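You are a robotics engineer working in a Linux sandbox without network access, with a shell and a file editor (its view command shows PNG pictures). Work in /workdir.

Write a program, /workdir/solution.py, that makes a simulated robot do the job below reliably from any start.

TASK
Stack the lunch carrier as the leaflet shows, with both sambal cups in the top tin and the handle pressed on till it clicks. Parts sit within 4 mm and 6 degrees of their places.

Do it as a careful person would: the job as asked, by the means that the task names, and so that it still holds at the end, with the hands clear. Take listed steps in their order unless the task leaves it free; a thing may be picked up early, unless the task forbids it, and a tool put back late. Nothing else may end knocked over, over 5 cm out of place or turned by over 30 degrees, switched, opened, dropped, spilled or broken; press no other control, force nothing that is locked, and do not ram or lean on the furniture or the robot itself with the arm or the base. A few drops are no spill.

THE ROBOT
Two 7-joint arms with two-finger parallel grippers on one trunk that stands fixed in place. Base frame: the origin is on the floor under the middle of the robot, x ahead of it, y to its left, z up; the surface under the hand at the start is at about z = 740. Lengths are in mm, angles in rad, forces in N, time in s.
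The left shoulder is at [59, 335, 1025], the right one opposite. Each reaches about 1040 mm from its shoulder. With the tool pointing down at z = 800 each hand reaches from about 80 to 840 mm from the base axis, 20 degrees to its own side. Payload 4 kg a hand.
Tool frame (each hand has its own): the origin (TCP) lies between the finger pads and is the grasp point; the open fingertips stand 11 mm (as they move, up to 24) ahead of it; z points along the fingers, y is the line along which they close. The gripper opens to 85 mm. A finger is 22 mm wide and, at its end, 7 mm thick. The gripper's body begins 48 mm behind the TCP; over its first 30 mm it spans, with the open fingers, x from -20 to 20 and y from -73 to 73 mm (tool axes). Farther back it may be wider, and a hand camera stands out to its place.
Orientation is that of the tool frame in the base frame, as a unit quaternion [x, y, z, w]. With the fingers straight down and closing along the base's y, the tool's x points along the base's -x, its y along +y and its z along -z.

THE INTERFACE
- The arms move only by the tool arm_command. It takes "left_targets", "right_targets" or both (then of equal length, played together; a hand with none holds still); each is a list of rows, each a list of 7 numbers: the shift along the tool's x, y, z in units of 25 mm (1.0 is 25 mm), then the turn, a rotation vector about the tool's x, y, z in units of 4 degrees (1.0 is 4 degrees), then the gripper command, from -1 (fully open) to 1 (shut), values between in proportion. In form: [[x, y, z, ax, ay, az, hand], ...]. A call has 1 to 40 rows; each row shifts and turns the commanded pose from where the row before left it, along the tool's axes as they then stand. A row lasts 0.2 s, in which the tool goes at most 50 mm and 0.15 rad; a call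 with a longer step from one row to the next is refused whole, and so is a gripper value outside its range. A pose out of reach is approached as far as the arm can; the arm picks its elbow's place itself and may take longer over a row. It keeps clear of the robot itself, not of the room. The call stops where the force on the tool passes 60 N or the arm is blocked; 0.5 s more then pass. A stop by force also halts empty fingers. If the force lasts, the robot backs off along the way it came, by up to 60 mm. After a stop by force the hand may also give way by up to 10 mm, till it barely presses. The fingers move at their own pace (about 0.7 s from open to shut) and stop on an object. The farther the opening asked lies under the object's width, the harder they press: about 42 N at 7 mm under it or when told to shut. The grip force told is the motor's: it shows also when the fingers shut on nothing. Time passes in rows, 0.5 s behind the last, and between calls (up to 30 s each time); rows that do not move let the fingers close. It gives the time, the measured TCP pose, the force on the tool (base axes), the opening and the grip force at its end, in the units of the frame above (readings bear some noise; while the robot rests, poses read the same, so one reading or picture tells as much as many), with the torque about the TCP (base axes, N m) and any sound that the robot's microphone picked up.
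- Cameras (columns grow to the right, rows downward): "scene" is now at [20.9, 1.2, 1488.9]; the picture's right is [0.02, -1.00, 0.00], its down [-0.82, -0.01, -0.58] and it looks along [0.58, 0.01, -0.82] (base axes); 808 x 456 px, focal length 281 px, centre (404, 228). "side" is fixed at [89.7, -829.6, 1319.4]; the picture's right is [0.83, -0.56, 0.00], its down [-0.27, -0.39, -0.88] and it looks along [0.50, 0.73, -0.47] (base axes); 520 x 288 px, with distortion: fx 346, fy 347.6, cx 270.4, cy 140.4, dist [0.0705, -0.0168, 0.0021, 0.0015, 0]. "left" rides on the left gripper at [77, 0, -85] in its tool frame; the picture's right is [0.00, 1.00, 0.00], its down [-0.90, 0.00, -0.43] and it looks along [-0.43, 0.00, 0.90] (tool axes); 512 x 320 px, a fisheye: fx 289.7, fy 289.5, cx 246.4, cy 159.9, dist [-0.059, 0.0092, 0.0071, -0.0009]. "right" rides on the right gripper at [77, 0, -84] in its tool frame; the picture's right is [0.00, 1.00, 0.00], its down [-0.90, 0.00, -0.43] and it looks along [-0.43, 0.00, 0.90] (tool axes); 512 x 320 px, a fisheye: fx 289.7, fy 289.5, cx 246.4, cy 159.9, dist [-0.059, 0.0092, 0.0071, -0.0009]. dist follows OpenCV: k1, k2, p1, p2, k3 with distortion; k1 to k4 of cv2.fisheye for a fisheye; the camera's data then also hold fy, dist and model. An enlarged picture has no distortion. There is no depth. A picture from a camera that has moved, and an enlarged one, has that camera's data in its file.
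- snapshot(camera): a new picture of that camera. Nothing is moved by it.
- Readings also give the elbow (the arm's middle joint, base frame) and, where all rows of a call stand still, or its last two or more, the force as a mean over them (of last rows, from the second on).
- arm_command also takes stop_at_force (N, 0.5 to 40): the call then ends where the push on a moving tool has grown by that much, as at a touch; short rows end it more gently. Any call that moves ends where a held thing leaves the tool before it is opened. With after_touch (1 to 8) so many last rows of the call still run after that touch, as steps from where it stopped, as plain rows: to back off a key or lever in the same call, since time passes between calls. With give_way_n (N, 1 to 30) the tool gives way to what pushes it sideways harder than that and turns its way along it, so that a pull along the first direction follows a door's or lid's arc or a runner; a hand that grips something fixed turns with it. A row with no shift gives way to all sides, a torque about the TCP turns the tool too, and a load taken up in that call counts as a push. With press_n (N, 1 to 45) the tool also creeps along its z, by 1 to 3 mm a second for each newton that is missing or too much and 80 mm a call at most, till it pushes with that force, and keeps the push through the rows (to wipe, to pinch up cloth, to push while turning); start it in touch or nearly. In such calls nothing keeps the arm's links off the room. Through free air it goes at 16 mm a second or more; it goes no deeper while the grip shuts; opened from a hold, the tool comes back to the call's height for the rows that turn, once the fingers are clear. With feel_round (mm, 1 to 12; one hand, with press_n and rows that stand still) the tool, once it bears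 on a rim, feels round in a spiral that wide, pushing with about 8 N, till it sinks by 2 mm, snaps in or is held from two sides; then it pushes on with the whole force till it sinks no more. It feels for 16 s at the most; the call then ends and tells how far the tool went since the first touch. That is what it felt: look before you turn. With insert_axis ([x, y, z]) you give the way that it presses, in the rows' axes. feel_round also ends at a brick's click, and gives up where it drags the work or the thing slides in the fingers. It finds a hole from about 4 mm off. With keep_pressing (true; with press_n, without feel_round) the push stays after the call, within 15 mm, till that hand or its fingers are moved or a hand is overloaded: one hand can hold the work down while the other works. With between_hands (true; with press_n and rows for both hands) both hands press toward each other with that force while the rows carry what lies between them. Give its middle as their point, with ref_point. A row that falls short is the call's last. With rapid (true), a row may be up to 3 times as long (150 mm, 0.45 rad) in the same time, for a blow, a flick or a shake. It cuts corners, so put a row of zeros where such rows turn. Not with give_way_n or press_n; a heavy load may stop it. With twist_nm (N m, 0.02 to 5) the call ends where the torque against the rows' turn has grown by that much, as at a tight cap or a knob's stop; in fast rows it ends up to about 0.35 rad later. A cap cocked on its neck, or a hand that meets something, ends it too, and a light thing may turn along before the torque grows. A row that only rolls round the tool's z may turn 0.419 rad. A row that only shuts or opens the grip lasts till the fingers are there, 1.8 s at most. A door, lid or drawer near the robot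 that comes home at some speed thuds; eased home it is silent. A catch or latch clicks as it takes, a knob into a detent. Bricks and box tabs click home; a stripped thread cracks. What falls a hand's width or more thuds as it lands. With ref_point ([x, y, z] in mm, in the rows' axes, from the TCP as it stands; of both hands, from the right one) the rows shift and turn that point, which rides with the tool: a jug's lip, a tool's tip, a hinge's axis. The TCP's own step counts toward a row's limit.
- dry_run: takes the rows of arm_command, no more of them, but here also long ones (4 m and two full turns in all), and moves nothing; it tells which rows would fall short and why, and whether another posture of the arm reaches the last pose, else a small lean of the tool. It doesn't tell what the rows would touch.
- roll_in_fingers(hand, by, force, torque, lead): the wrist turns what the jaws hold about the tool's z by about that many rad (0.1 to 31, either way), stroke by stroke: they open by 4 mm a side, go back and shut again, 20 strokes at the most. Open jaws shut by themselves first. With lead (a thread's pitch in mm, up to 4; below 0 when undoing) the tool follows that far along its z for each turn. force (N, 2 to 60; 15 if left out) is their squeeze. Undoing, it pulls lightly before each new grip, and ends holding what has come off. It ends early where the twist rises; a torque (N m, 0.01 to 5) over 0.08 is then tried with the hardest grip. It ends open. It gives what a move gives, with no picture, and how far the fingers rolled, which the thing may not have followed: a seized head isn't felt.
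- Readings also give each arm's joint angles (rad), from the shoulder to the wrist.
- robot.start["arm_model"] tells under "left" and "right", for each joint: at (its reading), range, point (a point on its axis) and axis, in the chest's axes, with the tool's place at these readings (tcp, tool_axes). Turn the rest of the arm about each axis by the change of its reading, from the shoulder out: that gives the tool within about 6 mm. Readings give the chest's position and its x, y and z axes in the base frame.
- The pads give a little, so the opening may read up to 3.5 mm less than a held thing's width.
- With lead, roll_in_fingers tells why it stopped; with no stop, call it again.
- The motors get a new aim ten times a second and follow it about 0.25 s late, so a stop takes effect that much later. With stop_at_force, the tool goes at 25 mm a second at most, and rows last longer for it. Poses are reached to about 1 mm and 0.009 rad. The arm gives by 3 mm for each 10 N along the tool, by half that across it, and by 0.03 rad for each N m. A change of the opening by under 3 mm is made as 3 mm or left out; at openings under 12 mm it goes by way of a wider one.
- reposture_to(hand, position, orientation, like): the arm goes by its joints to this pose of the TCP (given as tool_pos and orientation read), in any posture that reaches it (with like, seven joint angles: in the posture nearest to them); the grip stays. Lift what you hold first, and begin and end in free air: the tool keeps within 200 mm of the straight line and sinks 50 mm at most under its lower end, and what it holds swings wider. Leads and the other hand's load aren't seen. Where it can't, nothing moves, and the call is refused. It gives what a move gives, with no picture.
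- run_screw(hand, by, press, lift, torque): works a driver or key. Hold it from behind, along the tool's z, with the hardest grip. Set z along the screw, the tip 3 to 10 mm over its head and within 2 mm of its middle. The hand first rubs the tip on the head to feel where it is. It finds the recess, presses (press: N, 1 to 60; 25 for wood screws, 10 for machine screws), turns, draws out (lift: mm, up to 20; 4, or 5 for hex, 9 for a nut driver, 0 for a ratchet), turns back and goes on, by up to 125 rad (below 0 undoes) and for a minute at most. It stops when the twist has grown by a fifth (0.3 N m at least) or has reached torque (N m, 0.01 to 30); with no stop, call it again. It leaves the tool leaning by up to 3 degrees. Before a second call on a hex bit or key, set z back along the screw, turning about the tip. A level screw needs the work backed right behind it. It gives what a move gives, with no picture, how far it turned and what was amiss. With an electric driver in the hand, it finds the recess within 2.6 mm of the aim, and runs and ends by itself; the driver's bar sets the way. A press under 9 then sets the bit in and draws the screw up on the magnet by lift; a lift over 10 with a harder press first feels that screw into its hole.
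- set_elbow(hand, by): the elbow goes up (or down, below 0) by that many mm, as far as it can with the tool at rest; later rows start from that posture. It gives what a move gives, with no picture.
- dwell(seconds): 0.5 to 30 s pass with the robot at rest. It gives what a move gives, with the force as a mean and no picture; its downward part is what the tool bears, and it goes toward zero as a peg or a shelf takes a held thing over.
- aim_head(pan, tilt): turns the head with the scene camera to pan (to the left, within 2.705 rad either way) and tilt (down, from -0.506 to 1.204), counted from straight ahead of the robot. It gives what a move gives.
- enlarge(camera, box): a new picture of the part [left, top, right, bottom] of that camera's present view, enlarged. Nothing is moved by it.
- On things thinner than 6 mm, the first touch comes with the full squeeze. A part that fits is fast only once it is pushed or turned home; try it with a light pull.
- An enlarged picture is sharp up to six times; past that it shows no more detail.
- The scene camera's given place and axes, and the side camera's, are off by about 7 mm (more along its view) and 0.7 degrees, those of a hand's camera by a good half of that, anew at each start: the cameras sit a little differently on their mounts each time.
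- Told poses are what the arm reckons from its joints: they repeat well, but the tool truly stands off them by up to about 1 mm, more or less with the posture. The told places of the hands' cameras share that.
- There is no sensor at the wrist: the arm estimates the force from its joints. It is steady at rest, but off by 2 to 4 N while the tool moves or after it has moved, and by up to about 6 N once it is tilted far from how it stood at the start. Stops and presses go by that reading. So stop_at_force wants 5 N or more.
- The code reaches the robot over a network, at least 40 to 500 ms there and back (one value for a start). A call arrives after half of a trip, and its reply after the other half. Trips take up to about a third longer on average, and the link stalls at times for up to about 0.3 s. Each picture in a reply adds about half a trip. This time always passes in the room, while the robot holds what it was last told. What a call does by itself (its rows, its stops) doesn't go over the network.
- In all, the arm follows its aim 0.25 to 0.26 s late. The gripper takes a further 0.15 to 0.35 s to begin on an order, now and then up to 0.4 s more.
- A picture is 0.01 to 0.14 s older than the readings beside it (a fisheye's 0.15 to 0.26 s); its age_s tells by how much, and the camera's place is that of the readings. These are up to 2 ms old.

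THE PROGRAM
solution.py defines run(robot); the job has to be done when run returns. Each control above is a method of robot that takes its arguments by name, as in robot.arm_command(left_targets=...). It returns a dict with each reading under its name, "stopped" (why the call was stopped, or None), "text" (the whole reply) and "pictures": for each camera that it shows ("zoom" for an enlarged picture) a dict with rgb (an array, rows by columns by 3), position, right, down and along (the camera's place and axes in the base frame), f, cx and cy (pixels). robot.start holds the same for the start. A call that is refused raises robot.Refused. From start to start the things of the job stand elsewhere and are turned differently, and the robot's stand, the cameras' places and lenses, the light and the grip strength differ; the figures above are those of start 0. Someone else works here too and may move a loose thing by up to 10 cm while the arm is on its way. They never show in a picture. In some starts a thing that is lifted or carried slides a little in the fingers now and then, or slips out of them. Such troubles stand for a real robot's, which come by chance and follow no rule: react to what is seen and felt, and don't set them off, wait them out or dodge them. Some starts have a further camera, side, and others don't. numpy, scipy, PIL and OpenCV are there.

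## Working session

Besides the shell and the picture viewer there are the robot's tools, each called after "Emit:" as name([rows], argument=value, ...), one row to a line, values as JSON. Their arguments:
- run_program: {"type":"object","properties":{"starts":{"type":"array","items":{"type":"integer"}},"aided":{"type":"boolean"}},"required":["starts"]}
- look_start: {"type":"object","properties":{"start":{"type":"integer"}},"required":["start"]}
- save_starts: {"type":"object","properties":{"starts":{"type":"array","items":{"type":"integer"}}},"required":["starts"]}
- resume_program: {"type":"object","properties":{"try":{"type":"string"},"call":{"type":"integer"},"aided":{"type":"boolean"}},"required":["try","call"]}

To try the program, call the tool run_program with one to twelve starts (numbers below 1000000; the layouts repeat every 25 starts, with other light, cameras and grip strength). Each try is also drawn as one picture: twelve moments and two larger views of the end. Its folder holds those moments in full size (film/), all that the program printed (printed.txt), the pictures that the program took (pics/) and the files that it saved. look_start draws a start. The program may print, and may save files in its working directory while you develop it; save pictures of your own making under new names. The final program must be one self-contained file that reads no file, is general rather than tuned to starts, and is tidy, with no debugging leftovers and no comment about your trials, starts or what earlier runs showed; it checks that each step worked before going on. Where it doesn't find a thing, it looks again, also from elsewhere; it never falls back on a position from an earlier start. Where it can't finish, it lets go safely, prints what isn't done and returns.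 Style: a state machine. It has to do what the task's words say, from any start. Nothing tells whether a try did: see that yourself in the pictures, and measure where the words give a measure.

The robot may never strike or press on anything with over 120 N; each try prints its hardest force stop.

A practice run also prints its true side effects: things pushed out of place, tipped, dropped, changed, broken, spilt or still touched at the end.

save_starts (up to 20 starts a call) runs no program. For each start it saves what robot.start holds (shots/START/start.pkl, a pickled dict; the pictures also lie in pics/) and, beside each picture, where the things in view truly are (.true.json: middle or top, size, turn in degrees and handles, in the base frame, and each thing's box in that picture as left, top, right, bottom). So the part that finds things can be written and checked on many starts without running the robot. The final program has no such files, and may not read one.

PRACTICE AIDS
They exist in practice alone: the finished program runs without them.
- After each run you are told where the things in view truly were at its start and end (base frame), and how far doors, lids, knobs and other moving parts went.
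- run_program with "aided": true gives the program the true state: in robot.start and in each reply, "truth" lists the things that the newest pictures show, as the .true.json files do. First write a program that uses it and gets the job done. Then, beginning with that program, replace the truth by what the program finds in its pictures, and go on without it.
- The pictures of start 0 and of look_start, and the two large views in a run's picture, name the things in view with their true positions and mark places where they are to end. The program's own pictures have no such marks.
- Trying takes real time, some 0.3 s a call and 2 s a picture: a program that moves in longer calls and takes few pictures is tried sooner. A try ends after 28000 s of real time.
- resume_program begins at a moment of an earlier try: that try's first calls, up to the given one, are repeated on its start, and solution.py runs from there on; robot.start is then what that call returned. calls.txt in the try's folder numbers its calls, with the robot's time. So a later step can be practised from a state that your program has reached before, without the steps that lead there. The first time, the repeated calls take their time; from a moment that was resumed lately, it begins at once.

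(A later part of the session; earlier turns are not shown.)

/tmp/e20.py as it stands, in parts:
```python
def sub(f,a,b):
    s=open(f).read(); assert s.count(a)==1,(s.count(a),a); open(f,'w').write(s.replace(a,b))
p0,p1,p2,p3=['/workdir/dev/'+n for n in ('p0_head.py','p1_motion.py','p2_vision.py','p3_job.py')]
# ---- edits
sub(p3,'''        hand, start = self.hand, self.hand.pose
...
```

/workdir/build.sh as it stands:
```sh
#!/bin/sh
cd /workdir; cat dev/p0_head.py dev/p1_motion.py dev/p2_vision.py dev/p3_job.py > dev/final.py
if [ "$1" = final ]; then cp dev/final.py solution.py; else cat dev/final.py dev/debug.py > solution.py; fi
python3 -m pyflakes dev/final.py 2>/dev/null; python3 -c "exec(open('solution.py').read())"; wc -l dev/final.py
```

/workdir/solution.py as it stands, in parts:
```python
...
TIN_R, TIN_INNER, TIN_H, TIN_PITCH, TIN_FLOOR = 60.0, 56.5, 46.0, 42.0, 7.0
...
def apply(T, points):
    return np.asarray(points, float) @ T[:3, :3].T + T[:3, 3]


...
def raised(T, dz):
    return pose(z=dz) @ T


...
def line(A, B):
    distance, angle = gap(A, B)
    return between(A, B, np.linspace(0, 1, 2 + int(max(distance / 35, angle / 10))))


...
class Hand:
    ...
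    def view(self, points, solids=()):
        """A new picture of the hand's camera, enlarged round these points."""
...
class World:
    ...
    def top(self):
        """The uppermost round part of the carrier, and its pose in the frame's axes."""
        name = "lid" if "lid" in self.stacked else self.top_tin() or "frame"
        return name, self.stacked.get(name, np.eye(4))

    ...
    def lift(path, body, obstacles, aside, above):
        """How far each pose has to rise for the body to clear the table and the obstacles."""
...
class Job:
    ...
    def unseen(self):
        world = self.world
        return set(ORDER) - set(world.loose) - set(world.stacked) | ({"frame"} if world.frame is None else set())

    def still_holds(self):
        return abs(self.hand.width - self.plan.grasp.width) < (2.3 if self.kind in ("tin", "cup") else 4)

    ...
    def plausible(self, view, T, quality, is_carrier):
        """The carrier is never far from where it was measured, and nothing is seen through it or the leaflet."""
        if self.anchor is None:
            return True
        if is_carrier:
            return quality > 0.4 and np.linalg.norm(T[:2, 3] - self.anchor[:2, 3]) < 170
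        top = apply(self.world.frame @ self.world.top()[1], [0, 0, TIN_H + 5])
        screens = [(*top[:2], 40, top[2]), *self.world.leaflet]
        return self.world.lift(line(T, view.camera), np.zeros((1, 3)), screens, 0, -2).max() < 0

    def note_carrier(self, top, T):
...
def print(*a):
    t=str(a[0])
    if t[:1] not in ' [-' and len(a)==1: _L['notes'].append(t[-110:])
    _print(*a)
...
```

```bash
cd /workdir && d=$(ls -d runs/* | tail -1); echo $d; grep -v "fit#" $d/printed.txt | cut -c1-160 | head -70
```

```text
runs/028_start107
[455s #2] pink inspect
pink, inspect: it sits 54.6 mm and 12 degrees off its place
[460s #4] pink recover
[460s #4] pink survey
      seen 7 of 7 missing set()
[466s #8] pink choose
      plan left  1.7 lean 27.0 end [614.  116.  915.5  91. ]
[466s #8] pink look
pink, look: it is not where it was last seen
[482s #10] pink recover
[482s #10] pink survey
      seen 7 of 7 missing set()
[491s #13] pink sweep
      seen 1 of 7 missing {'cup 1', 'lid', 'cup 2', 'cream', 'pink'}
      seen 3 of 7 missing {'cream', 'pink', 'handle'}
      seen 2 of 7 missing {'cup 1', 'lid', 'pink', 'cup 2'}
      seen 0 of 7 missing {'cup 1', 'cream', 'handle', 'lid', 'pink', 'cup 2'}
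      seen 3 of 7 missing {'cream', 'pink', 'handle'}
      seen 0 of 7 missing {'cup 1', 'cream', 'handle', 'lid', 'pink', 'cup 2'}
      seen 2 of 7 missing {'cup 2', 'cream', 'pink', 'handle'}
      seen 1 of 7 missing {'cup 1', 'handle', 'cup 2', 'cream', 'pink'}
[568s #34] pink choose
      plan left  1.6 lean 27.0 end [614.  116.  915.5  91. ]
[574s #35] pink look
pink, look: it is not where it was last seen
[581s #37] pink recover
[581s #37] pink survey
      seen 7 of 7 missing set()
[589s #40] pink choose
      plan left  1.6 lean 10.0 end [614.  116.  915.5  91. ]
[589s #40] pink look
pink, look: it is not where it was last seen
[603s #42] pink recover
[603s #42] pink survey
      seen 7 of 7 missing set()
[611s #45] pink choose
      plan left  2.0 lean 20.0 end [614.  116.  915.5  91. ]
[611s #45] pink look
pink, look: it is not where it was last seen
[626s #47] pink recover
[626s #47] pink finish
Not done: pink, cream, cup 1, cup 2, lid, handle
----------------------------------------------------------------------------------------------------------------------------------------------------------------
t 634 calls 48
pink, inspect: it sits 54.6 mm and 12 degrees off its place
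pink, look: it is not where it was last seen
pink, look: it is not where it was last seen
pink, look: it is not where it was last seen
pink, look: it is not where it was last seen
Not done: pink, cream, cup 1, cup 2, lid, handle
```

```bash
cd /workdir && cat > /tmp/e43.py <<'E'
exec(open('/tmp/e20.py').read().split('# ---- edits')[0])
sub(p3,'''        top = apply(self.world.frame @ self.world.top()[1], [0, 0, TIN_H + 5])
        screens = [(*top[:2], 40, top[2]), *self.world.leaflet]
        return self.world.lift(line(T, view.camera), np.zeros((1, 3)), screens, 0, -2).max() < 0
''','''        world = self.world
        tops = [raised(world.frame @ world.top()[1], TIN_H), *filter(world.on_carrier, world.loose.values())]
        screens = [(*top[:2, 3], 40, top[2, 3] + 5) for top in tops] + sorted(world.leaflet)
        return world.lift(line(T, view.camera), np.zeros((1, 3)), screens, 0, -2).max() < 0
''')
E
python3 /tmp/e43.py && ./build.sh && cat dev/x5.py >> solution.py
```

```text
1876 dev/final.py
```

Emit:
resume_program(try="024_start107", call=165, aided=true)

```text
start 107: the program ran to its end; ended at 519 s after 30 calls; force stops 0; side effects: none; picture: runs/029_start107/film.png
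truly, at the start (base frame, mm): lunch carrier frame middle [615.0, 114.0, 863.0], turned -89.0 degrees; green lunch tin middle [658.0, -127.0, 763.0], turned 87.0 degrees; yellow lunch tin middle [450.0, 519.0, 763.0], turned -92.0 degrees; blue lunch tin middle [459.0, -144.0, 763.0], turned -32.0 degrees; pink lunch tin middle [613.0, 306.0, 763.0], turned 55.0 degrees; cream lunch tin middle [400.0, 159.0, 763.0], turned -41.0 degrees; sambal cup middle [640.0, -435.0, 753.0], turned -88.0 degrees; sambal cup middle [838.0, -216.0, 753.0], turned 159.0 degrees; lunch carrier lid middle [485.0, -385.0, 756.0], turned -177.0 degrees; lunch carrier handle middle [657.0, 512.0, 749.0], turned -168.0 degrees
truly, at the end (base frame, mm): lunch carrier frame middle [614.0, 116.0, 863.0], turned -88.0 degrees; green lunch tin middle [615.0, 116.0, 767.0], turned 92.0 degrees; yellow lunch tin middle [613.0, 116.0, 809.0], turned -88.0 degrees; blue lunch tin middle [613.0, 116.0, 851.0], turned -88.0 degrees; pink lunch tin middle [615.0, 115.0, 893.0], turned 92.0 degrees; cream lunch tin middle [400.0, 159.0, 763.0], turned -41.0 degrees; sambal cup middle [640.0, -435.0, 753.0], turned -88.0 degrees; sambal cup middle [838.0, -216.0, 753.0], turned 159.0 degrees; lunch carrier lid middle [485.0, -385.0, 756.0], turned -177.0 degrees; lunch carrier handle middle [657.0, 512.0, 749.0], turned -168.0 degrees
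-0.5 -0.3 -0.9  0.3  0.   0. ] err [-0.1  0.4 -0.4] -0.2
      fit#27 tin s20 sup 0.87 d [0.1 0.3 0.  0.5 0.  0. ] err [-0.7  0.9 -0.5] -0.5
      fit#27 frame s1.2 sup 0.76 d [-0.5 -0.3 -1.   0.3  0.   0. ] err [-0.1  0.4 -0.5] -0.2
      fit#27 frame s3 sup 0.77 d [-0.5 -0.3 -1.   0.3  0.   0. ] err [-0.1  0.4 -0.5] -0.2
      fit#27 tin s3 sup 0.87 d [ 0.5  0.3 -0.4 -0.3  0.  -0.2] err [-0.7  0.9 -0.4] -0.5
[514s #27] cream finish
Not done: cream, cup 1, cup 2, lid, handle
----------------------------------------------------------------------------------------------------------------------------------------------------------------------------------------------------------------------------------------------------------------------------------------------------------------------------------------------------------------------------------------------------------------------------------------------------------------------------------------------------------------------------------------------------------------------------------------------------------------------------------------------------------------------------------------------------------------------------------------------------------------------------------------------------------------------------------------------------------------------------------------------------------------------------------------------------------------------------------------------------------------------------------------------------------------------------------------------------------------------------------------------------------------------------------------------------------------------------------------------------------------------------------------------------------------------------------------------------------------------------------------------------------------------------------------------------------------------------------------------------------------------------------------------------------------------------------------------------------------------------------------------------------------------------------------------------------------------------------------------------------------------------------------------------------------------------------------------------------------------------------------------------------------------------------------------------------------------------
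t 519 calls 28
pink, inspect: it sits 54.7 mm and 12 degrees off its place
Not done: cream, cup 1, cup 2, lid, handle
```

```bash
cd /workdir && d=$(ls -d runs/* | tail -1); echo $d; grep -v "fit#" $d/printed.txt | cut -c1-160 | head -70
```

```text
runs/029_start107
[455s #2] pink inspect
pink, inspect: it sits 54.7 mm and 12 degrees off its place
[460s #4] pink recover
[460s #4] pink survey
      seen 6 of 7 missing {'pink'}
[466s #8] pink choose
      plan left  0.0 lean 0.0 end [614.  116.  915.5 -89. ]
[466s #8] pink look
[481s #12] pink take
      # 15 F [-1.0, -1.4, -1.1] [([614.0, 116.0, 863.0], 0), ([613.0, 114.0, 948.0], 11)]
[488s #15] pink straighten
      # 16 F [0.8, 0.9, -1.4] [([614.0, 116.0, 863.0], 0), ([613.0, 114.0, 944.0], 12)]
      # 17 F [-0.4, 0.1, -0.7] [([614.0, 116.0, 863.0], 0), ([613.0, 115.0, 954.0], 1)]
      # 19 F [-0.9, -0.5, -0.6] [([614.0, 116.0, 863.0], 0), ([614.0, 116.0, 954.0], 0)]
[496s #19] pink seat
      # 20 F [-0.1, 1.6, 0.6] [([614.0, 116.0, 863.0], 0), ([615.0, 116.0, 903.0], 0)]
      # 21 F [-0.5, 0.9, 0.2] [([614.0, 116.0, 863.0], 0), ([615.0, 115.0, 902.0], 1)]
      # 22 F [-0.3, 0.2, -0.3] [([614.0, 116.0, 863.0], 0), ([615.0, 116.0, 902.0], 0)]
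      # 23 F [-0.9, 0.1, 2.5] [([614.0, 116.0, 863.0], 0), ([615.0, 115.0, 893.0], 0)]
      off [ 0.4 -0.1 -0.7 -0.3 -0.3  0.1] F [-0.9  0.1  2.5] w 3.6
[505s #23] pink release
[509s #25] pink inspect
[514s #27] cream finish
Not done: cream, cup 1, cup 2, lid, handle
----------------------------------------------------------------------------------------------------------------------------------------------------------------
t 519 calls 28
pink, inspect: it sits 54.7 mm and 12 degrees off its place
Not done: cream, cup 1, cup 2, lid, handle
```

```bash
cd /workdir && ./build.sh final && mkdir -p bak/c7 && cp dev/p[0-3]*.py bak/c7/ && cat dev/p2_vision.py
```

```text
1876 dev/final.py


# ---------------------------------------------------------------- shapes of the parts
# An edge set has one row for each point on an edge: its position, then the edge's direction.

def circle(radius, z, count):
    points = ring(radius, z, count)
    return np.c_[points, -points[:, 1] / radius, points[:, 0] / radius, np.zeros(count)]


def drum(radius, bottom, top, eye, count):
    """The outline of a drum seen from above: the far part of its top edge, and the near part of its bottom edge."""
    edges = circle(radius, top, count)
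    near = edges[:, :2] @ eye[:2] > radius ** 2
    if bottom is None:
        return edges[~near]
    edges[near, 2] = bottom
    return edges


def polyline(points, step):
    rows = []
    for a, b in itertools.pairwise(np.array(points, float)):
        length = np.linalg.norm(b - a)
        count = max(1, round(length / step))
        t = (np.arange(count)[:, None] + 0.5) / count
        rows.append(np.c_[a + t * (b - a), np.tile((b - a) / length, (count, 1))])
    return np.vstack(rows)


def rectangle(x0, x1, y, z, step):
    return polyline([(x0, -y, z), (x1, -y, z), (x1, y, z), (x0, y, z), (x0, -y, z)], step)


def rod(a, b, radius, eye, step):
    """The two outlines of a round rod as seen from the eye; one that tapers has a radius for each end."""
    ends = np.array([a, b], float)
    aside = np.cross(ends[1] - ends[0], eye - ends[0])
    aside = np.outer(radius, aside / np.linalg.norm(aside))
    return np.vstack([polyline(ends + aside, step), polyline(ends - aside, step)])


def grip_end(side, eye):
    """The outline of one of the bevelled ends of the handle's grip, but for its middle, where the wire is."""
    ahead = (side * eye[0] - GRIP_HALF) / np.hypot(*eye[1:])
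    x, radius = (GRIP_HALF, 5.5) if abs(ahead) < 0.93 else (GRIP_HALF - 2, GRIP_R - 0.35)
    a = np.arctan2(eye[2], eye[1]) + np.pi * (ahead > 0) + np.radians(np.r_[-55:-19:5, 20:56:5])
    return np.c_[np.full(len(a), side * x), radius * np.cos(a), radius * np.sin(a), 0 * a, -np.sin(a), np.cos(a)]


def both_ends(edges):
    return np.vstack([edges, edges * (-1, 1, 1, -1, 1, 1)])


def edges_of(shape, eye):
    if shape == "rim":
        return np.vstack([circle(TIN_R, 0, 72), circle(TIN_INNER, 0, 72)])
    if shape == "lugs":
        outside = [(TIN_R + 1, -10), (LUG_END, -10), (LUG_END, 10), (TIN_R + 1, 10)]
        return both_ends(np.vstack([polyline([(*p, LUG_TOP) for p in outside], 2),
                                    polyline([(*p, LUG_BOTTOM) for p in outside], 5),
                                    rectangle(POST_X - 2.7, POST_X + 2.7, 7.2, LUG_TOP, 2)]))
    if shape == "base":
        return np.vstack([circle(BASE_R, BASE_TOP, 72), circle(BASE_R - 5, BASE_TOP, 48)])
    if shape == "posts":
        return both_ends(np.vstack([polyline([(POST_X + x, y, 10), (POST_X + x, y, POST_TOP - 9)], 7)
                                    for x, y in itertools.product((-POST_HALF, POST_HALF), (-6, 6))]))
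    if shape == "tips":
        tapers = [polyline([(POST_X + x, 2 * y, POST_TOP), (POST_X + x, 6 * y, POST_TOP - 9),
                            (POST_X + x, 6 * y, POST_TOP - 30)], 2)
                  for x, y in itertools.product((-POST_HALF, POST_HALF), (-1, 1))]
        return both_ends(np.vstack([rectangle(POST_X - POST_HALF, POST_X + POST_HALF, 2, POST_TOP, 0.6), *tapers]))
    if shape == "cup" and eye[2] > 0.35 * np.hypot(*eye[:2]):
        return np.vstack([drum(CUP_R, -4.5, -1.2, eye, 64), circle(19, -CUP_H, 36)])
    if shape == "cup":
        return np.vstack([circle(CUP_R, -1.2, 48), circle(CUP_R, -4.5, 48), circle(19, -CUP_H, 48),
                          rod((0, 0, -7), (0, 0, 1 - CUP_H), (20.8, 19.1), eye, 2)])
    if shape == "lid":
        return np.vstack([drum(LID_R, -2.4, 0, eye, 96), drum(KNOB_R - 0.6, None, KNOB_H - 1.5, eye, 40),
                          rod((0, 0, 13), (0, 0, 21), KNOB_R - 0.35, eye, 1.5)])
    bar, inner = BAR_UNDER + 3, LUG_END - 11
    wire = np.array([(37.5, 0, 0), (40, 0, 0), (43.5, 0, -0.8), (46, 0, -3), (47, 0, -6), (51.45, 0, -33)])
    return np.vstack([
        *(polyline([(-inner, y, z), (inner, y, z)], 5) for y in (-10, 10) for z in (BAR_UNDER, bar)),
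        both_ends(np.vstack([rectangle(inner, LUG_END, 10, SOCKET_END, 2.5),
                             *(polyline([(x, y, z), (x, y, SOCKET_END)], 2.5)
                               for x, z in ((inner, BAR_UNDER), (LUG_END, bar)) for y in (-10, 10))])),
        *(rod(a, b, 1.95, eye, 2.5 if b[2] < -10 else 0.7)
          for side in (1, -1) for a, b in itertools.pairwise(wire * (side, 1, 1))),
        grip_end(1, eye), grip_end(-1, eye),
        rod((5 - GRIP_HALF, 0, 0), (GRIP_HALF - 5, 0, 0), GRIP_R - 0.35, eye, 3)])


SHAPES = {"tin": ("rim", "lugs"), "frame": ("base", "posts", "tips"), "cup": ("cup",), "lid": ("lid",),
          "handle": ("handle",)}


def inside(kind, points):
    """Which points lie inside a part or, where kind is an opening in mm, inside the gripper."""
    x, y, z = np.abs(points[..., 0]), np.abs(points[..., 1]), points[..., 2]
    r = np.hypot(x, y)

    def within(value, low, high):
        return (value > low + 0.2) & (value < high - 0.2)

    if kind == "tin":
        slot = (np.abs(x - POST_X) < 2.9) & (y < 7.4)
        return (within(z, -TIN_H, 0) & (r < TIN_R - 0.5) & ((r > TIN_INNER + 0.3) | (z < -22))
                | within(z, LUG_BOTTOM, LUG_TOP) & within(x, TIN_INNER, LUG_END) & (y < 9.8) & ~slot)
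    if kind == "frame":
        half = np.minimum(6, 2 + (POST_TOP - z) * 4 / 9)
        return within(x - POST_X, -POST_HALF, POST_HALF) & (y < half - 0.2) & within(z, 0, POST_TOP)
    if kind == "cup":
        return within(z, -CUP_H, -1.2) & (r < np.where(z > -4.5, CUP_R - 0.2, 20.9 + 0.08 * z))
    if kind == "lid":
        return within(z, -2.4, 0) & (r < LID_R - 0.3) | within(z, -1, KNOB_H - 1.5) & (r < KNOB_R - 1)
    if kind == "handle":
        bottom = np.where(x > LUG_END - 10.8, SOCKET_END, BAR_UNDER)
        return ((x < LUG_END - 0.2) & (y < 9.8) & within(z, bottom, BAR_UNDER + 3)
                | (x < GRIP_HALF - 0.3) & (np.hypot(y, z) < np.minimum(GRIP_R - 0.8, GRIP_HALF + 5 - x)))
    back, aside = tip_ahead(kind) - z, y - kind / 2
    inward = np.minimum(-0.5, np.maximum(45 - back, 7.5 - kind / 2))
    return ((x < 12.5) & within(back, -1.5, 42) & within(aside, -0.5, 16)
            | (x < 21) & within(back, 33, 130) & within(aside, inward, back - 10) & (y < 76)
            | (x < 22) & within(z, -130, -44) & (y < 45))


# ---------------------------------------------------------------- pictures

def camera_pose(picture):
    T = np.eye(4)
    T[:3] = np.c_[picture["right"], picture["down"], picture["along"], picture["position"]]
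    return T


class View:
    """An undistorted picture, its edges, and the solids that may hide things in it."""

    def __init__(self, picture, correction=np.eye(4), solids=()):
        self.told = camera_pose(picture)
        self.camera = self.told @ correction
        self.solids = list(solids)
        self.focal, self.centre = picture["f"], np.array([picture["cx"], picture["cy"]]) - 0.5
        self.colour = cv2.GaussianBlur(np.log(picture["rgb"].astype(np.float32) + 15), (0, 0), 0.9)
        self.size = np.array(self.colour.shape[1::-1])
        self.usual = np.percentile(self.colour.mean(axis=2), 40)
        slope = (cv2.Sobel(self.colour, cv2.CV_32F, 1, 0) + 1j * cv2.Sobel(self.colour, cv2.CV_32F, 0, 1)) / 8
        # Squaring doubles the angle, so an edge counts whichever of its sides is the brighter.
        doubled = (slope ** 2).mean(axis=2)
        self.strong = max(0.045, 3.5 * np.sqrt(np.median(np.abs(doubled))))
        self.hints = {}
        self.edges = {0: (doubled / (np.abs(doubled) + self.strong ** 2)).astype(np.complex64)}

    def project(self, points, camera=None):
        camera = self.camera if camera is None else camera
        local = (points - camera[:3, 3]) @ camera[:3, :3]
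        return local[..., :2] / np.maximum(local[..., 2:], 1) * self.focal + self.centre

    def shows(self, pixels, border=3):
        return np.all((pixels >= border) & (pixels < self.size - border - 1), axis=-1)

    def frames(self, T, kind):
        """Whether most of a part lies within the picture."""
        return self.shows(self.project(apply(T, ring(CUP_R if kind == "cup" else TIN_R, 0)))).mean() > 0.8

    def scale(self, point):
        """Pixels to the mm at a point."""
        return self.focal / max(30.0, (point - self.camera[:3, 3]) @ self.camera[:3, 2])

    def visible(self, points, solids):
        ray = self.camera[:3, 3] - points
        length = np.linalg.norm(ray, axis=1, keepdims=True)
        steps = np.minimum(np.r_[np.arange(0.6, 20, 0.8), np.arange(20, 330, 2.5)], length - 15)
        marched = points[:, None] + steps[..., None] * (ray / length)[:, None]
        seen = self.shows(self.project(points))
        for kind, T in self.solids + solids:
            seen &= ~inside(kind, apply(inverse(T), marched)).any(axis=1)
        return seen

    def blurred(self, pixels):
        level = max(0, round(2 * np.log2(max(pixels, 0.1) / 0.7)))
        if level not in self.edges:
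            pair = cv2.GaussianBlur(self.edges[0].view(np.float32).reshape(*self.size[::-1], 2), (0, 0),
                                    0.7 * 2 ** (level / 2))
            self.edges[level] = pair.view(np.complex64)[..., 0] * np.float32(2 ** (level / 4))
        return self.edges[level]

    def score(self, candidates, edges, blur):
        """For each candidate pose, how well the edge set lies on the picture's edges."""
        local = (inverse(self.camera) @ candidates).astype(np.float32)
        edges = edges.astype(np.float32)
        at = local[:, :3, :3] @ edges[:, :3].T + local[:, :3, 3:]
        along = local[:, :3, :3] @ edges[:, 3:].T
        depth = np.maximum(at[:, 2], 1)
        u, v = at[:, 0] / depth, at[:, 1] / depth
        normal = (along[:, 1] - v * along[:, 2]) - 1j * (along[:, 0] - u * along[:, 2])
        u = np.rint(u * self.focal + self.centre[0]).astype(int)
        v = np.rint(v * self.focal + self.centre[1]).astype(int)
        shown = (u >= 0) & (u < self.size[0]) & (v >= 0) & (v < self.size[1])
        field = self.blurred(blur * self.focal / float(np.median(depth[:, 0])))[v * shown, u * shown]
        return ((field * np.conj(normal) ** 2).real / (np.abs(normal) ** 2 + 1e-6) * shown).sum(axis=1)

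    def match(self, T, edges, reach):
        """For each edge point, the picture's edge next to it: its place, normal and strength."""
        points = apply(T, edges[:, :3])
        pixels = self.project(points)
        along = self.project(points + edges[:, 3:] @ T[:3, :3].T) - pixels
        along /= np.linalg.norm(along, axis=1, keepdims=True) + 1e-9
        normal = along[:, ::-1] * (-1, 1)
        half = max(2.0, reach * self.scale(points.mean(axis=0)))
        offsets = np.arange(-np.ceil(half) - 1.5, np.ceil(half) + 1.6, 0.5)
        grid = (pixels[:, None, None] + offsets[:, None, None] * normal[:, None, None]
                + np.array([-1.5, 0, 1.5])[:, None] * along[:, None, None])
        profile = np.stack([map_coordinates(self.colour[..., c], [grid[..., 1], grid[..., 0]], order=1,
                                            mode="nearest").mean(axis=2) for c in range(3)])
        slope = np.sqrt(((profile[..., 2:] - profile[..., :-2]) ** 2).mean(axis=0))
        before, middle, after, offsets = slope[:, :-2], slope[:, 1:-1], slope[:, 2:], offsets[2:-2]
        strength = middle ** 2 / (middle ** 2 + self.strong ** 2) * (middle >= before) * (middle > after)
        pick = np.arange(len(edges)), np.argmax(strength * np.exp(-(offsets / half) ** 2), axis=1)
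        finer = (after - before)[pick] / np.maximum((2 * middle - before - after)[pick], 1e-6) / 4
        shift = offsets[pick[1]] + np.clip(finer, -0.25, 0.25)
        return pixels + shift[:, None] * normal, normal, strength[pick]

    def paint(self, points):
        """The colours at these points: brightness over the picture's, log red/green, log blue/green."""
        pixels = np.clip(np.rint(self.project(points)).astype(int), 0, self.size - 1)
        red, green, blue = np.moveaxis(self.colour[pixels[..., 1], pixels[..., 0]], -1, 0)
        return np.stack([(red + green + blue) / 3 - self.usual, np.minimum(red - green, 1.3), blue - green], axis=-1)


Fit = namedtuple("Fit", "pose support matches")
# The support that a hand's picture has to give each kind of part, and that which leaves no doubt.
ENOUGH = {"tin": 0.7, "frame": 0.55, "cup": 0.65, "lid": 0.52, "handle": 0.6}
SURE = 0.85


def sightings(views, kind, T, shapes=None, riders=()):
    """For each view, the edges of a part that it should show; riders are solids that go with the part."""
    result = []
    for view in views:
        eye = apply(inverse(T), view.camera[:3, 3])
        edges = np.vstack([edges_of(shape, eye) if isinstance(shape, str) else shape
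                           for shape in shapes or SHAPES[kind]])
        edges = edges[view.visible(apply(T, edges[:, :3]), [(kind, T)] + [(sort, T @ at) for sort, at in riders])]
        if len(edges) >= 8:
            result.append((view, edges))
    return result


def search(seen, T, spread, count=2500):
    """The pose near T that fits best, by ever finer random trials; spread is as for pose()."""
    random = np.random.default_rng(0)
    spread = np.array(spread, float)
    size = max(np.linalg.norm(edges[:, :3], axis=1).mean() for _, edges in seen)
    blur = max(spread[:3].max(), np.radians(spread[3:].max()) * min(size, 70)) / 6
    trials = np.vstack([np.zeros(6), random.uniform(-1, 1, (count, 6)) * spread])
    jitter = spread / 4
    while True:
        score = sum(view.score(T @ poses(trials), edges[::1 + len(edges) // 300], blur) for view, edges in seen)
        best = trials[np.argsort(-score)[:30]]
        if blur < 0.3:
            return T @ pose(*best[0])
        trials = np.vstack([best, np.repeat(best, 20, axis=0) + random.normal(size=(600, 6)) * jitter])
        trials = np.clip(trials, -1.3 * spread, 1.3 * spread)
        blur, jitter = blur * 0.65, jitter * 0.6


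def misfit(matches, T):
    """The weighted distances, in pixels, of the model's edges from those matched to them."""
    return np.concatenate([((view.project(apply(T, points)) - found) * normal).sum(axis=1) * strength
                           for view, points, found, normal, strength in matches])


def polish(seen, T, spread):
    """Settles the pose on the nearest edges; support is the share of edge points that found one."""
    free = np.array(spread) > 0
    slack = np.array(spread, float)[free]

    def moved(x):
        step = np.zeros(6)
        step[free] = x
        return T @ pose(*step)

    x = np.zeros(free.sum())
    for reach in (1.0, 0.7, 0.5):
        matches = [(view, edges[:, :3], *view.match(moved(x), edges, reach)) for view, edges in seen]
        x = least_squares(lambda x: np.r_[misfit(matches, moved(x)), 2 * x / slack], x,
                          bounds=(-slack, slack), loss="cauchy", f_scale=0.8, max_nfev=8).x
    strength = np.concatenate([match[4] for match in matches])
    close = np.abs(misfit(matches, moved(x))) < strength * np.concatenate(
        [np.full(len(edges), max(1.2, 0.4 * view.scale(apply(T, edges[0, :3])))) for view, edges in seen])
    return Fit(moved(x), float(np.mean(close & (strength > 0.3))), matches)


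def best_fit(fits, good=SURE):
    """The first of these fits that is good, else the best; a later one has to be clearly better."""
    best = None
    for found in fits:
        if best is None or found.support > best.support + 0.03:
            best = found
        if best.support > good:
            break
    return best


def fit(views, kind, T, spread, shapes=None, count=2500, riders=()):
    """Finds a part within spread of T. Rings within rings mislead a search over heights, so it goes in layers."""
    layer = np.minimum(spread, (np.inf, np.inf, 5, np.inf, np.inf, np.inf))

    def fit_from(start):
        seen = sightings(views, kind, start, shapes, riders)
        if seen:
            start = search(seen, start, layer, count)
            seen = sightings(views, kind, start, shapes, riders)
        return polish(seen, start, layer) if seen else Fit(T, 0.0, [])

    heights = 7 * np.arange(-(spread[2] // 7), spread[2] // 7 + 1)
    return best_fit(fit_from(T @ pose(z=dz)) for dz in sorted(heights, key=abs))


# ---------------------------------------------------------------- finding the parts

def disc(radius, z):
    return np.vstack([ring(radius * share, z, 16) for share in (0.45, 0.75, 1)])


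# Places on each kind of part, and the colours that each part has there, as View.paint gives them.
PATCHES = {
    "tin": (np.vstack([ring(TIN_R + 0.3, z, 32) for z in (-14, -22, -30)] + [ring(TIN_INNER - 0.3, -9, 32)]),
            disc(38, -18)),
    "frame": (disc(50, BASE_TOP),),
    "lid": (disc(50, 0.2)[16:], disc(6, KNOB_H)),
    "cup": (disc(15, 0), np.vstack([ring(CUP_R - 1.8, -14, 24), ring(10, -CUP_H)])),
    "handle": (corners(np.linspace(-28, 28, 15), (GRIP_R, -GRIP_R), (0,)),),
}
COLOURS = {
    "green": ((-0.1, -0.29, -0.5), (1.0, 0.04, -0.1)),
    "yellow": ((0.0, 0.28, -1.22), (-0.2, -0.35, -0.85)),
    "blue": ((-0.25, -0.13, 0.33), (0.4, 0.42, -0.68)),
    "pink": ((0.15, 0.75, 0.0), (0.2, 0.75, -0.5)),
    "cream": ((0.65, 0.13, -0.25), (0.8, 0.1, -0.21)),
    "frame": ((0.8, 0.05, -0.1),),
    "lid": ((1.05, 0.03, -0.1), (-0.7, 0.1, -0.15)),
    "cup": ((1.0, 0.14, -0.12), (-0.75, 1.2, -0.25)),
    "handle": ((-0.35, 0.12, -0.09),),
}
GOOD_COLOUR = 0.42


def discord(view, name, T):
    """How far the colours at a pose are from those of the named part."""
    kind, worst = kind_of(name), []
    for patch, colour in zip(PATCHES[kind], COLOURS[name.split()[0]]):
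        points = apply(T, patch)
        points = points[view.visible(points, [(kind, T)])]
        if len(points) >= 4:
            worst.append(np.linalg.norm((np.median(view.paint(points), axis=0) - colour) * (0.4, 1, 1)))
    return max(worst, default=np.inf)


def lacks_knob(view, name, T):
    """Tells an open tin from the lid, which has a knob on a bright plate: dark on top or, in a glare, at its side."""
    if name != "lid":
        return False
    plate, top, side = (np.median(view.paint(apply(T, patch))[:, 0]) for patch in (*PATCHES["lid"], disc(6, 14)))
    return plate - min(top, side) < 0.88


def sketch(kind, rest):
    """A few edges of a part, resting so, that show from anywhere above."""
    if kind == "cup" and way_of(rest) != UPRIGHT:
        return np.vstack([circle(CUP_R, -3, 20), circle(19, -CUP_H, 16)])
    if kind != "handle":
        radius, z = {"tin": (TIN_R - 1.5, 0), "frame": (BASE_R, BASE_TOP), "lid": (LID_R, 0), "cup": (CUP_R, 0)}[kind]
        return circle(radius, z, 32)
    bar, inner = BAR_UNDER + 1.5, LUG_END - 11
    socket = [(LUG_END, 10, bar), (LUG_END, 10, SOCKET_END), (inner, 10, SOCKET_END), (inner, 10, bar)]
    half = np.vstack([polyline([(0, 10, bar), (LUG_END, 10, bar)], 18), polyline(socket, 9),
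                      polyline([(GRIP_HALF, 0, 0), (46.5, 0, -4), (51.5, 0, -33)], 9),
                      *(polyline([(0, 2, z), (GRIP_HALF, 2, z)], 18) for z in (-GRIP_R, GRIP_R))])
    return both_ends(half)


def hints(view, kind, rest):
    """Poses, as high and tilted as rest, where a part of this kind may be, the likeliest first."""
    key = kind, rest.tobytes()
    if key not in view.hints:
        xs, ys = np.arange(250, 1000, 4), np.arange(-780, 781, 4)
        places = np.stack(np.meshgrid(xs, ys, [rest[2, 3]], indexing="ij"), axis=-1)[:, :, 0].astype(float)
        shown = view.shows(view.project(places), 0)
        edges = sketch(kind, rest)
        turns = [pose(0, 0, -rest[2, 3], heading) @ rest for heading in range(0, 360, 10 if is_level(rest) else 360)]
        scores = np.zeros((len(turns), *shown.shape), np.float32)
        for score, turn in zip(scores, turns if shown.any() else ()):
            candidates = np.tile(turn, (shown.sum(), 1, 1))
            candidates[:, :3, 3] = places[shown]
            score[shown] = view.score(candidates, edges, 2.0)
        score, best = scores.max(axis=0), scores.argmax(axis=0)
        peaks = np.argwhere((score == maximum_filter(score, 7)) & (score > 0))
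        peaks = sorted(map(tuple, peaks), key=lambda peak: -score[peak])[:40 if kind == "cup" else 16]
        view.hints[key] = [pose(*places[peak]) @ turns[best[peak]] for peak in peaks]
    return view.hints[key]


def turned(view, kind, T, shape):
    """The pose of a tin or the frame at T, turned so that the named shape of it lies best on the picture's edges."""
    steps, best = poses(np.c_[np.zeros((30, 3)), np.arange(-14, 16), np.zeros((30, 2))]), []
    for heading in range(0, 180, 30):
        start = T @ pose(heading=heading)
        for _, edges in sightings([view], kind, start, [shape]):
            edges = edges[::1 + len(edges) // 90]
            score = view.score(start @ steps, edges, 1) / len(edges)
            best.append((score.max(), start @ steps[score.argmax()]))
    return max(best, key=lambda pair: pair[0], default=(0, T))[1]


def find(view, name, rest):
    """All poses, as high and tilted as rest, where the picture shows such a part, each with how well it does."""
    kind, lying, result = kind_of(name), is_level(rest), []
    for T in hints(view, kind, rest):
        if discord(view, name, T) > GOOD_COLOUR + 0.2 * lying:
            continue
        found = fit([view], kind, T, sliding(kind, T, 6, 0, 6 * lying), SHAPES[kind][:1], 250)
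        if kind in ("tin", "frame"):
            found = fit([view], kind, turned(view, kind, found.pose, SHAPES[kind][1]), (3, 3, 0, 5, 0, 0), count=300)
        off = discord(view, name, found.pose)
        if found.support > (0.65 if way_of(rest) else 0.5) and off < GOOD_COLOUR and view.frames(found.pose, kind):
            result.append((found.support - off, found.pose))
    return result


def find_leaflet(view):
    """Cylinders that cover the leaflet: a wide white sheet that rises from the table, leaning back."""
    xs, ys = np.arange(560, 1000, 5), np.arange(-600, 601, 5)
    places = np.stack(np.meshgrid(xs, ys, [TABLE], indexing="ij"), axis=-1)[:, :, 0]
    off = np.linalg.norm((view.paint(places) - (0.95, 0.04, -0.08)) * (0.3, 1, 1), axis=-1)
    white = ((off < 0.33) & view.shows(view.project(places))).astype(np.uint8)
    white = cv2.morphologyEx(white, cv2.MORPH_CLOSE, np.ones((1, 3)))
    white = cv2.morphologyEx(white, cv2.MORPH_OPEN, np.ones((1, 37)), borderValue=0)
    foot = np.where(white.sum(axis=0) > 5, xs[white.argmax(axis=0)], np.nan)
    cylinders = set()
    for i in range(4, len(ys) - 4, 7):
        slope = (foot[i + 4] - foot[i - 4]) / 40
        if abs(slope) < 0.5:
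            cylinders |= {(foot[i] + back, ys[i] - slope * back, 30, TABLE + min(270, 2.2 * back))
                          for back in (22, 50, 85, 125, 165) if foot[i] + back < 1030}
    return cylinders
```

```bash
cd /workdir && grep -n -i "truth\|pickle\|open(\|debug\|trial\|start [0-9]\|earlier\|TODO" solution.py; awk 'length>120{print FILENAME": "FNR}' solution.py; python3 - <<'E'
import ast,re
src=open('/workdir/solution.py').read(); t=ast.parse(src)
names=set()
for n in ast.walk(t):
    if isinstance(n,(ast.FunctionDef,ast.ClassDef)): names.add(n.name)
for n in t.body:
    if isinstance(n,ast.Assign):
        for x in ast.walk(n.targets[0]):
            if isinstance(x,ast.Name): names.add(x.id)
    if isinstance(n,(ast.Import,ast.ImportFrom)):
        for a in n.names: names.add(a.asname or a.name)
print('unused:',[n for n in names if len(re.findall(r'\b'+n+r'\b',src))<2])
E
```

```text
957:    """The pose near T that fits best, by ever finer random trials; spread is as for pose()."""
962:    trials = np.vstack([np.zeros(6), random.uniform(-1, 1, (count, 6)) * spread])
965:        score = sum(view.score(T @ poses(trials), edges[::1 + len(edges) // 300], blur) for view, edges in seen)
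966:        best = trials[np.argsort(-score)[:30]]
969:        trials = np.vstack([best, np.repeat(best, 20, axis=0) + random.normal(size=(600, 6)) * jitter])
970:        trials = np.clip(trials, -1.3 * spread, 1.3 * spread)
unused: []
```

```bash
cd /workdir && sed -i 's/\btrials\b/samples/g' dev/p2_vision.py && ./build.sh final && awk 'length>120{print FILENAME": "FNR}' solution.py; cp solution.py bak/final_c7.py; cp dev/p[0-3]*.py bak/c7/; md5sum solution.py
```

```text
1876 dev/final.py
8200a1d59aabb08b00a48187fefcd521  solution.py
```

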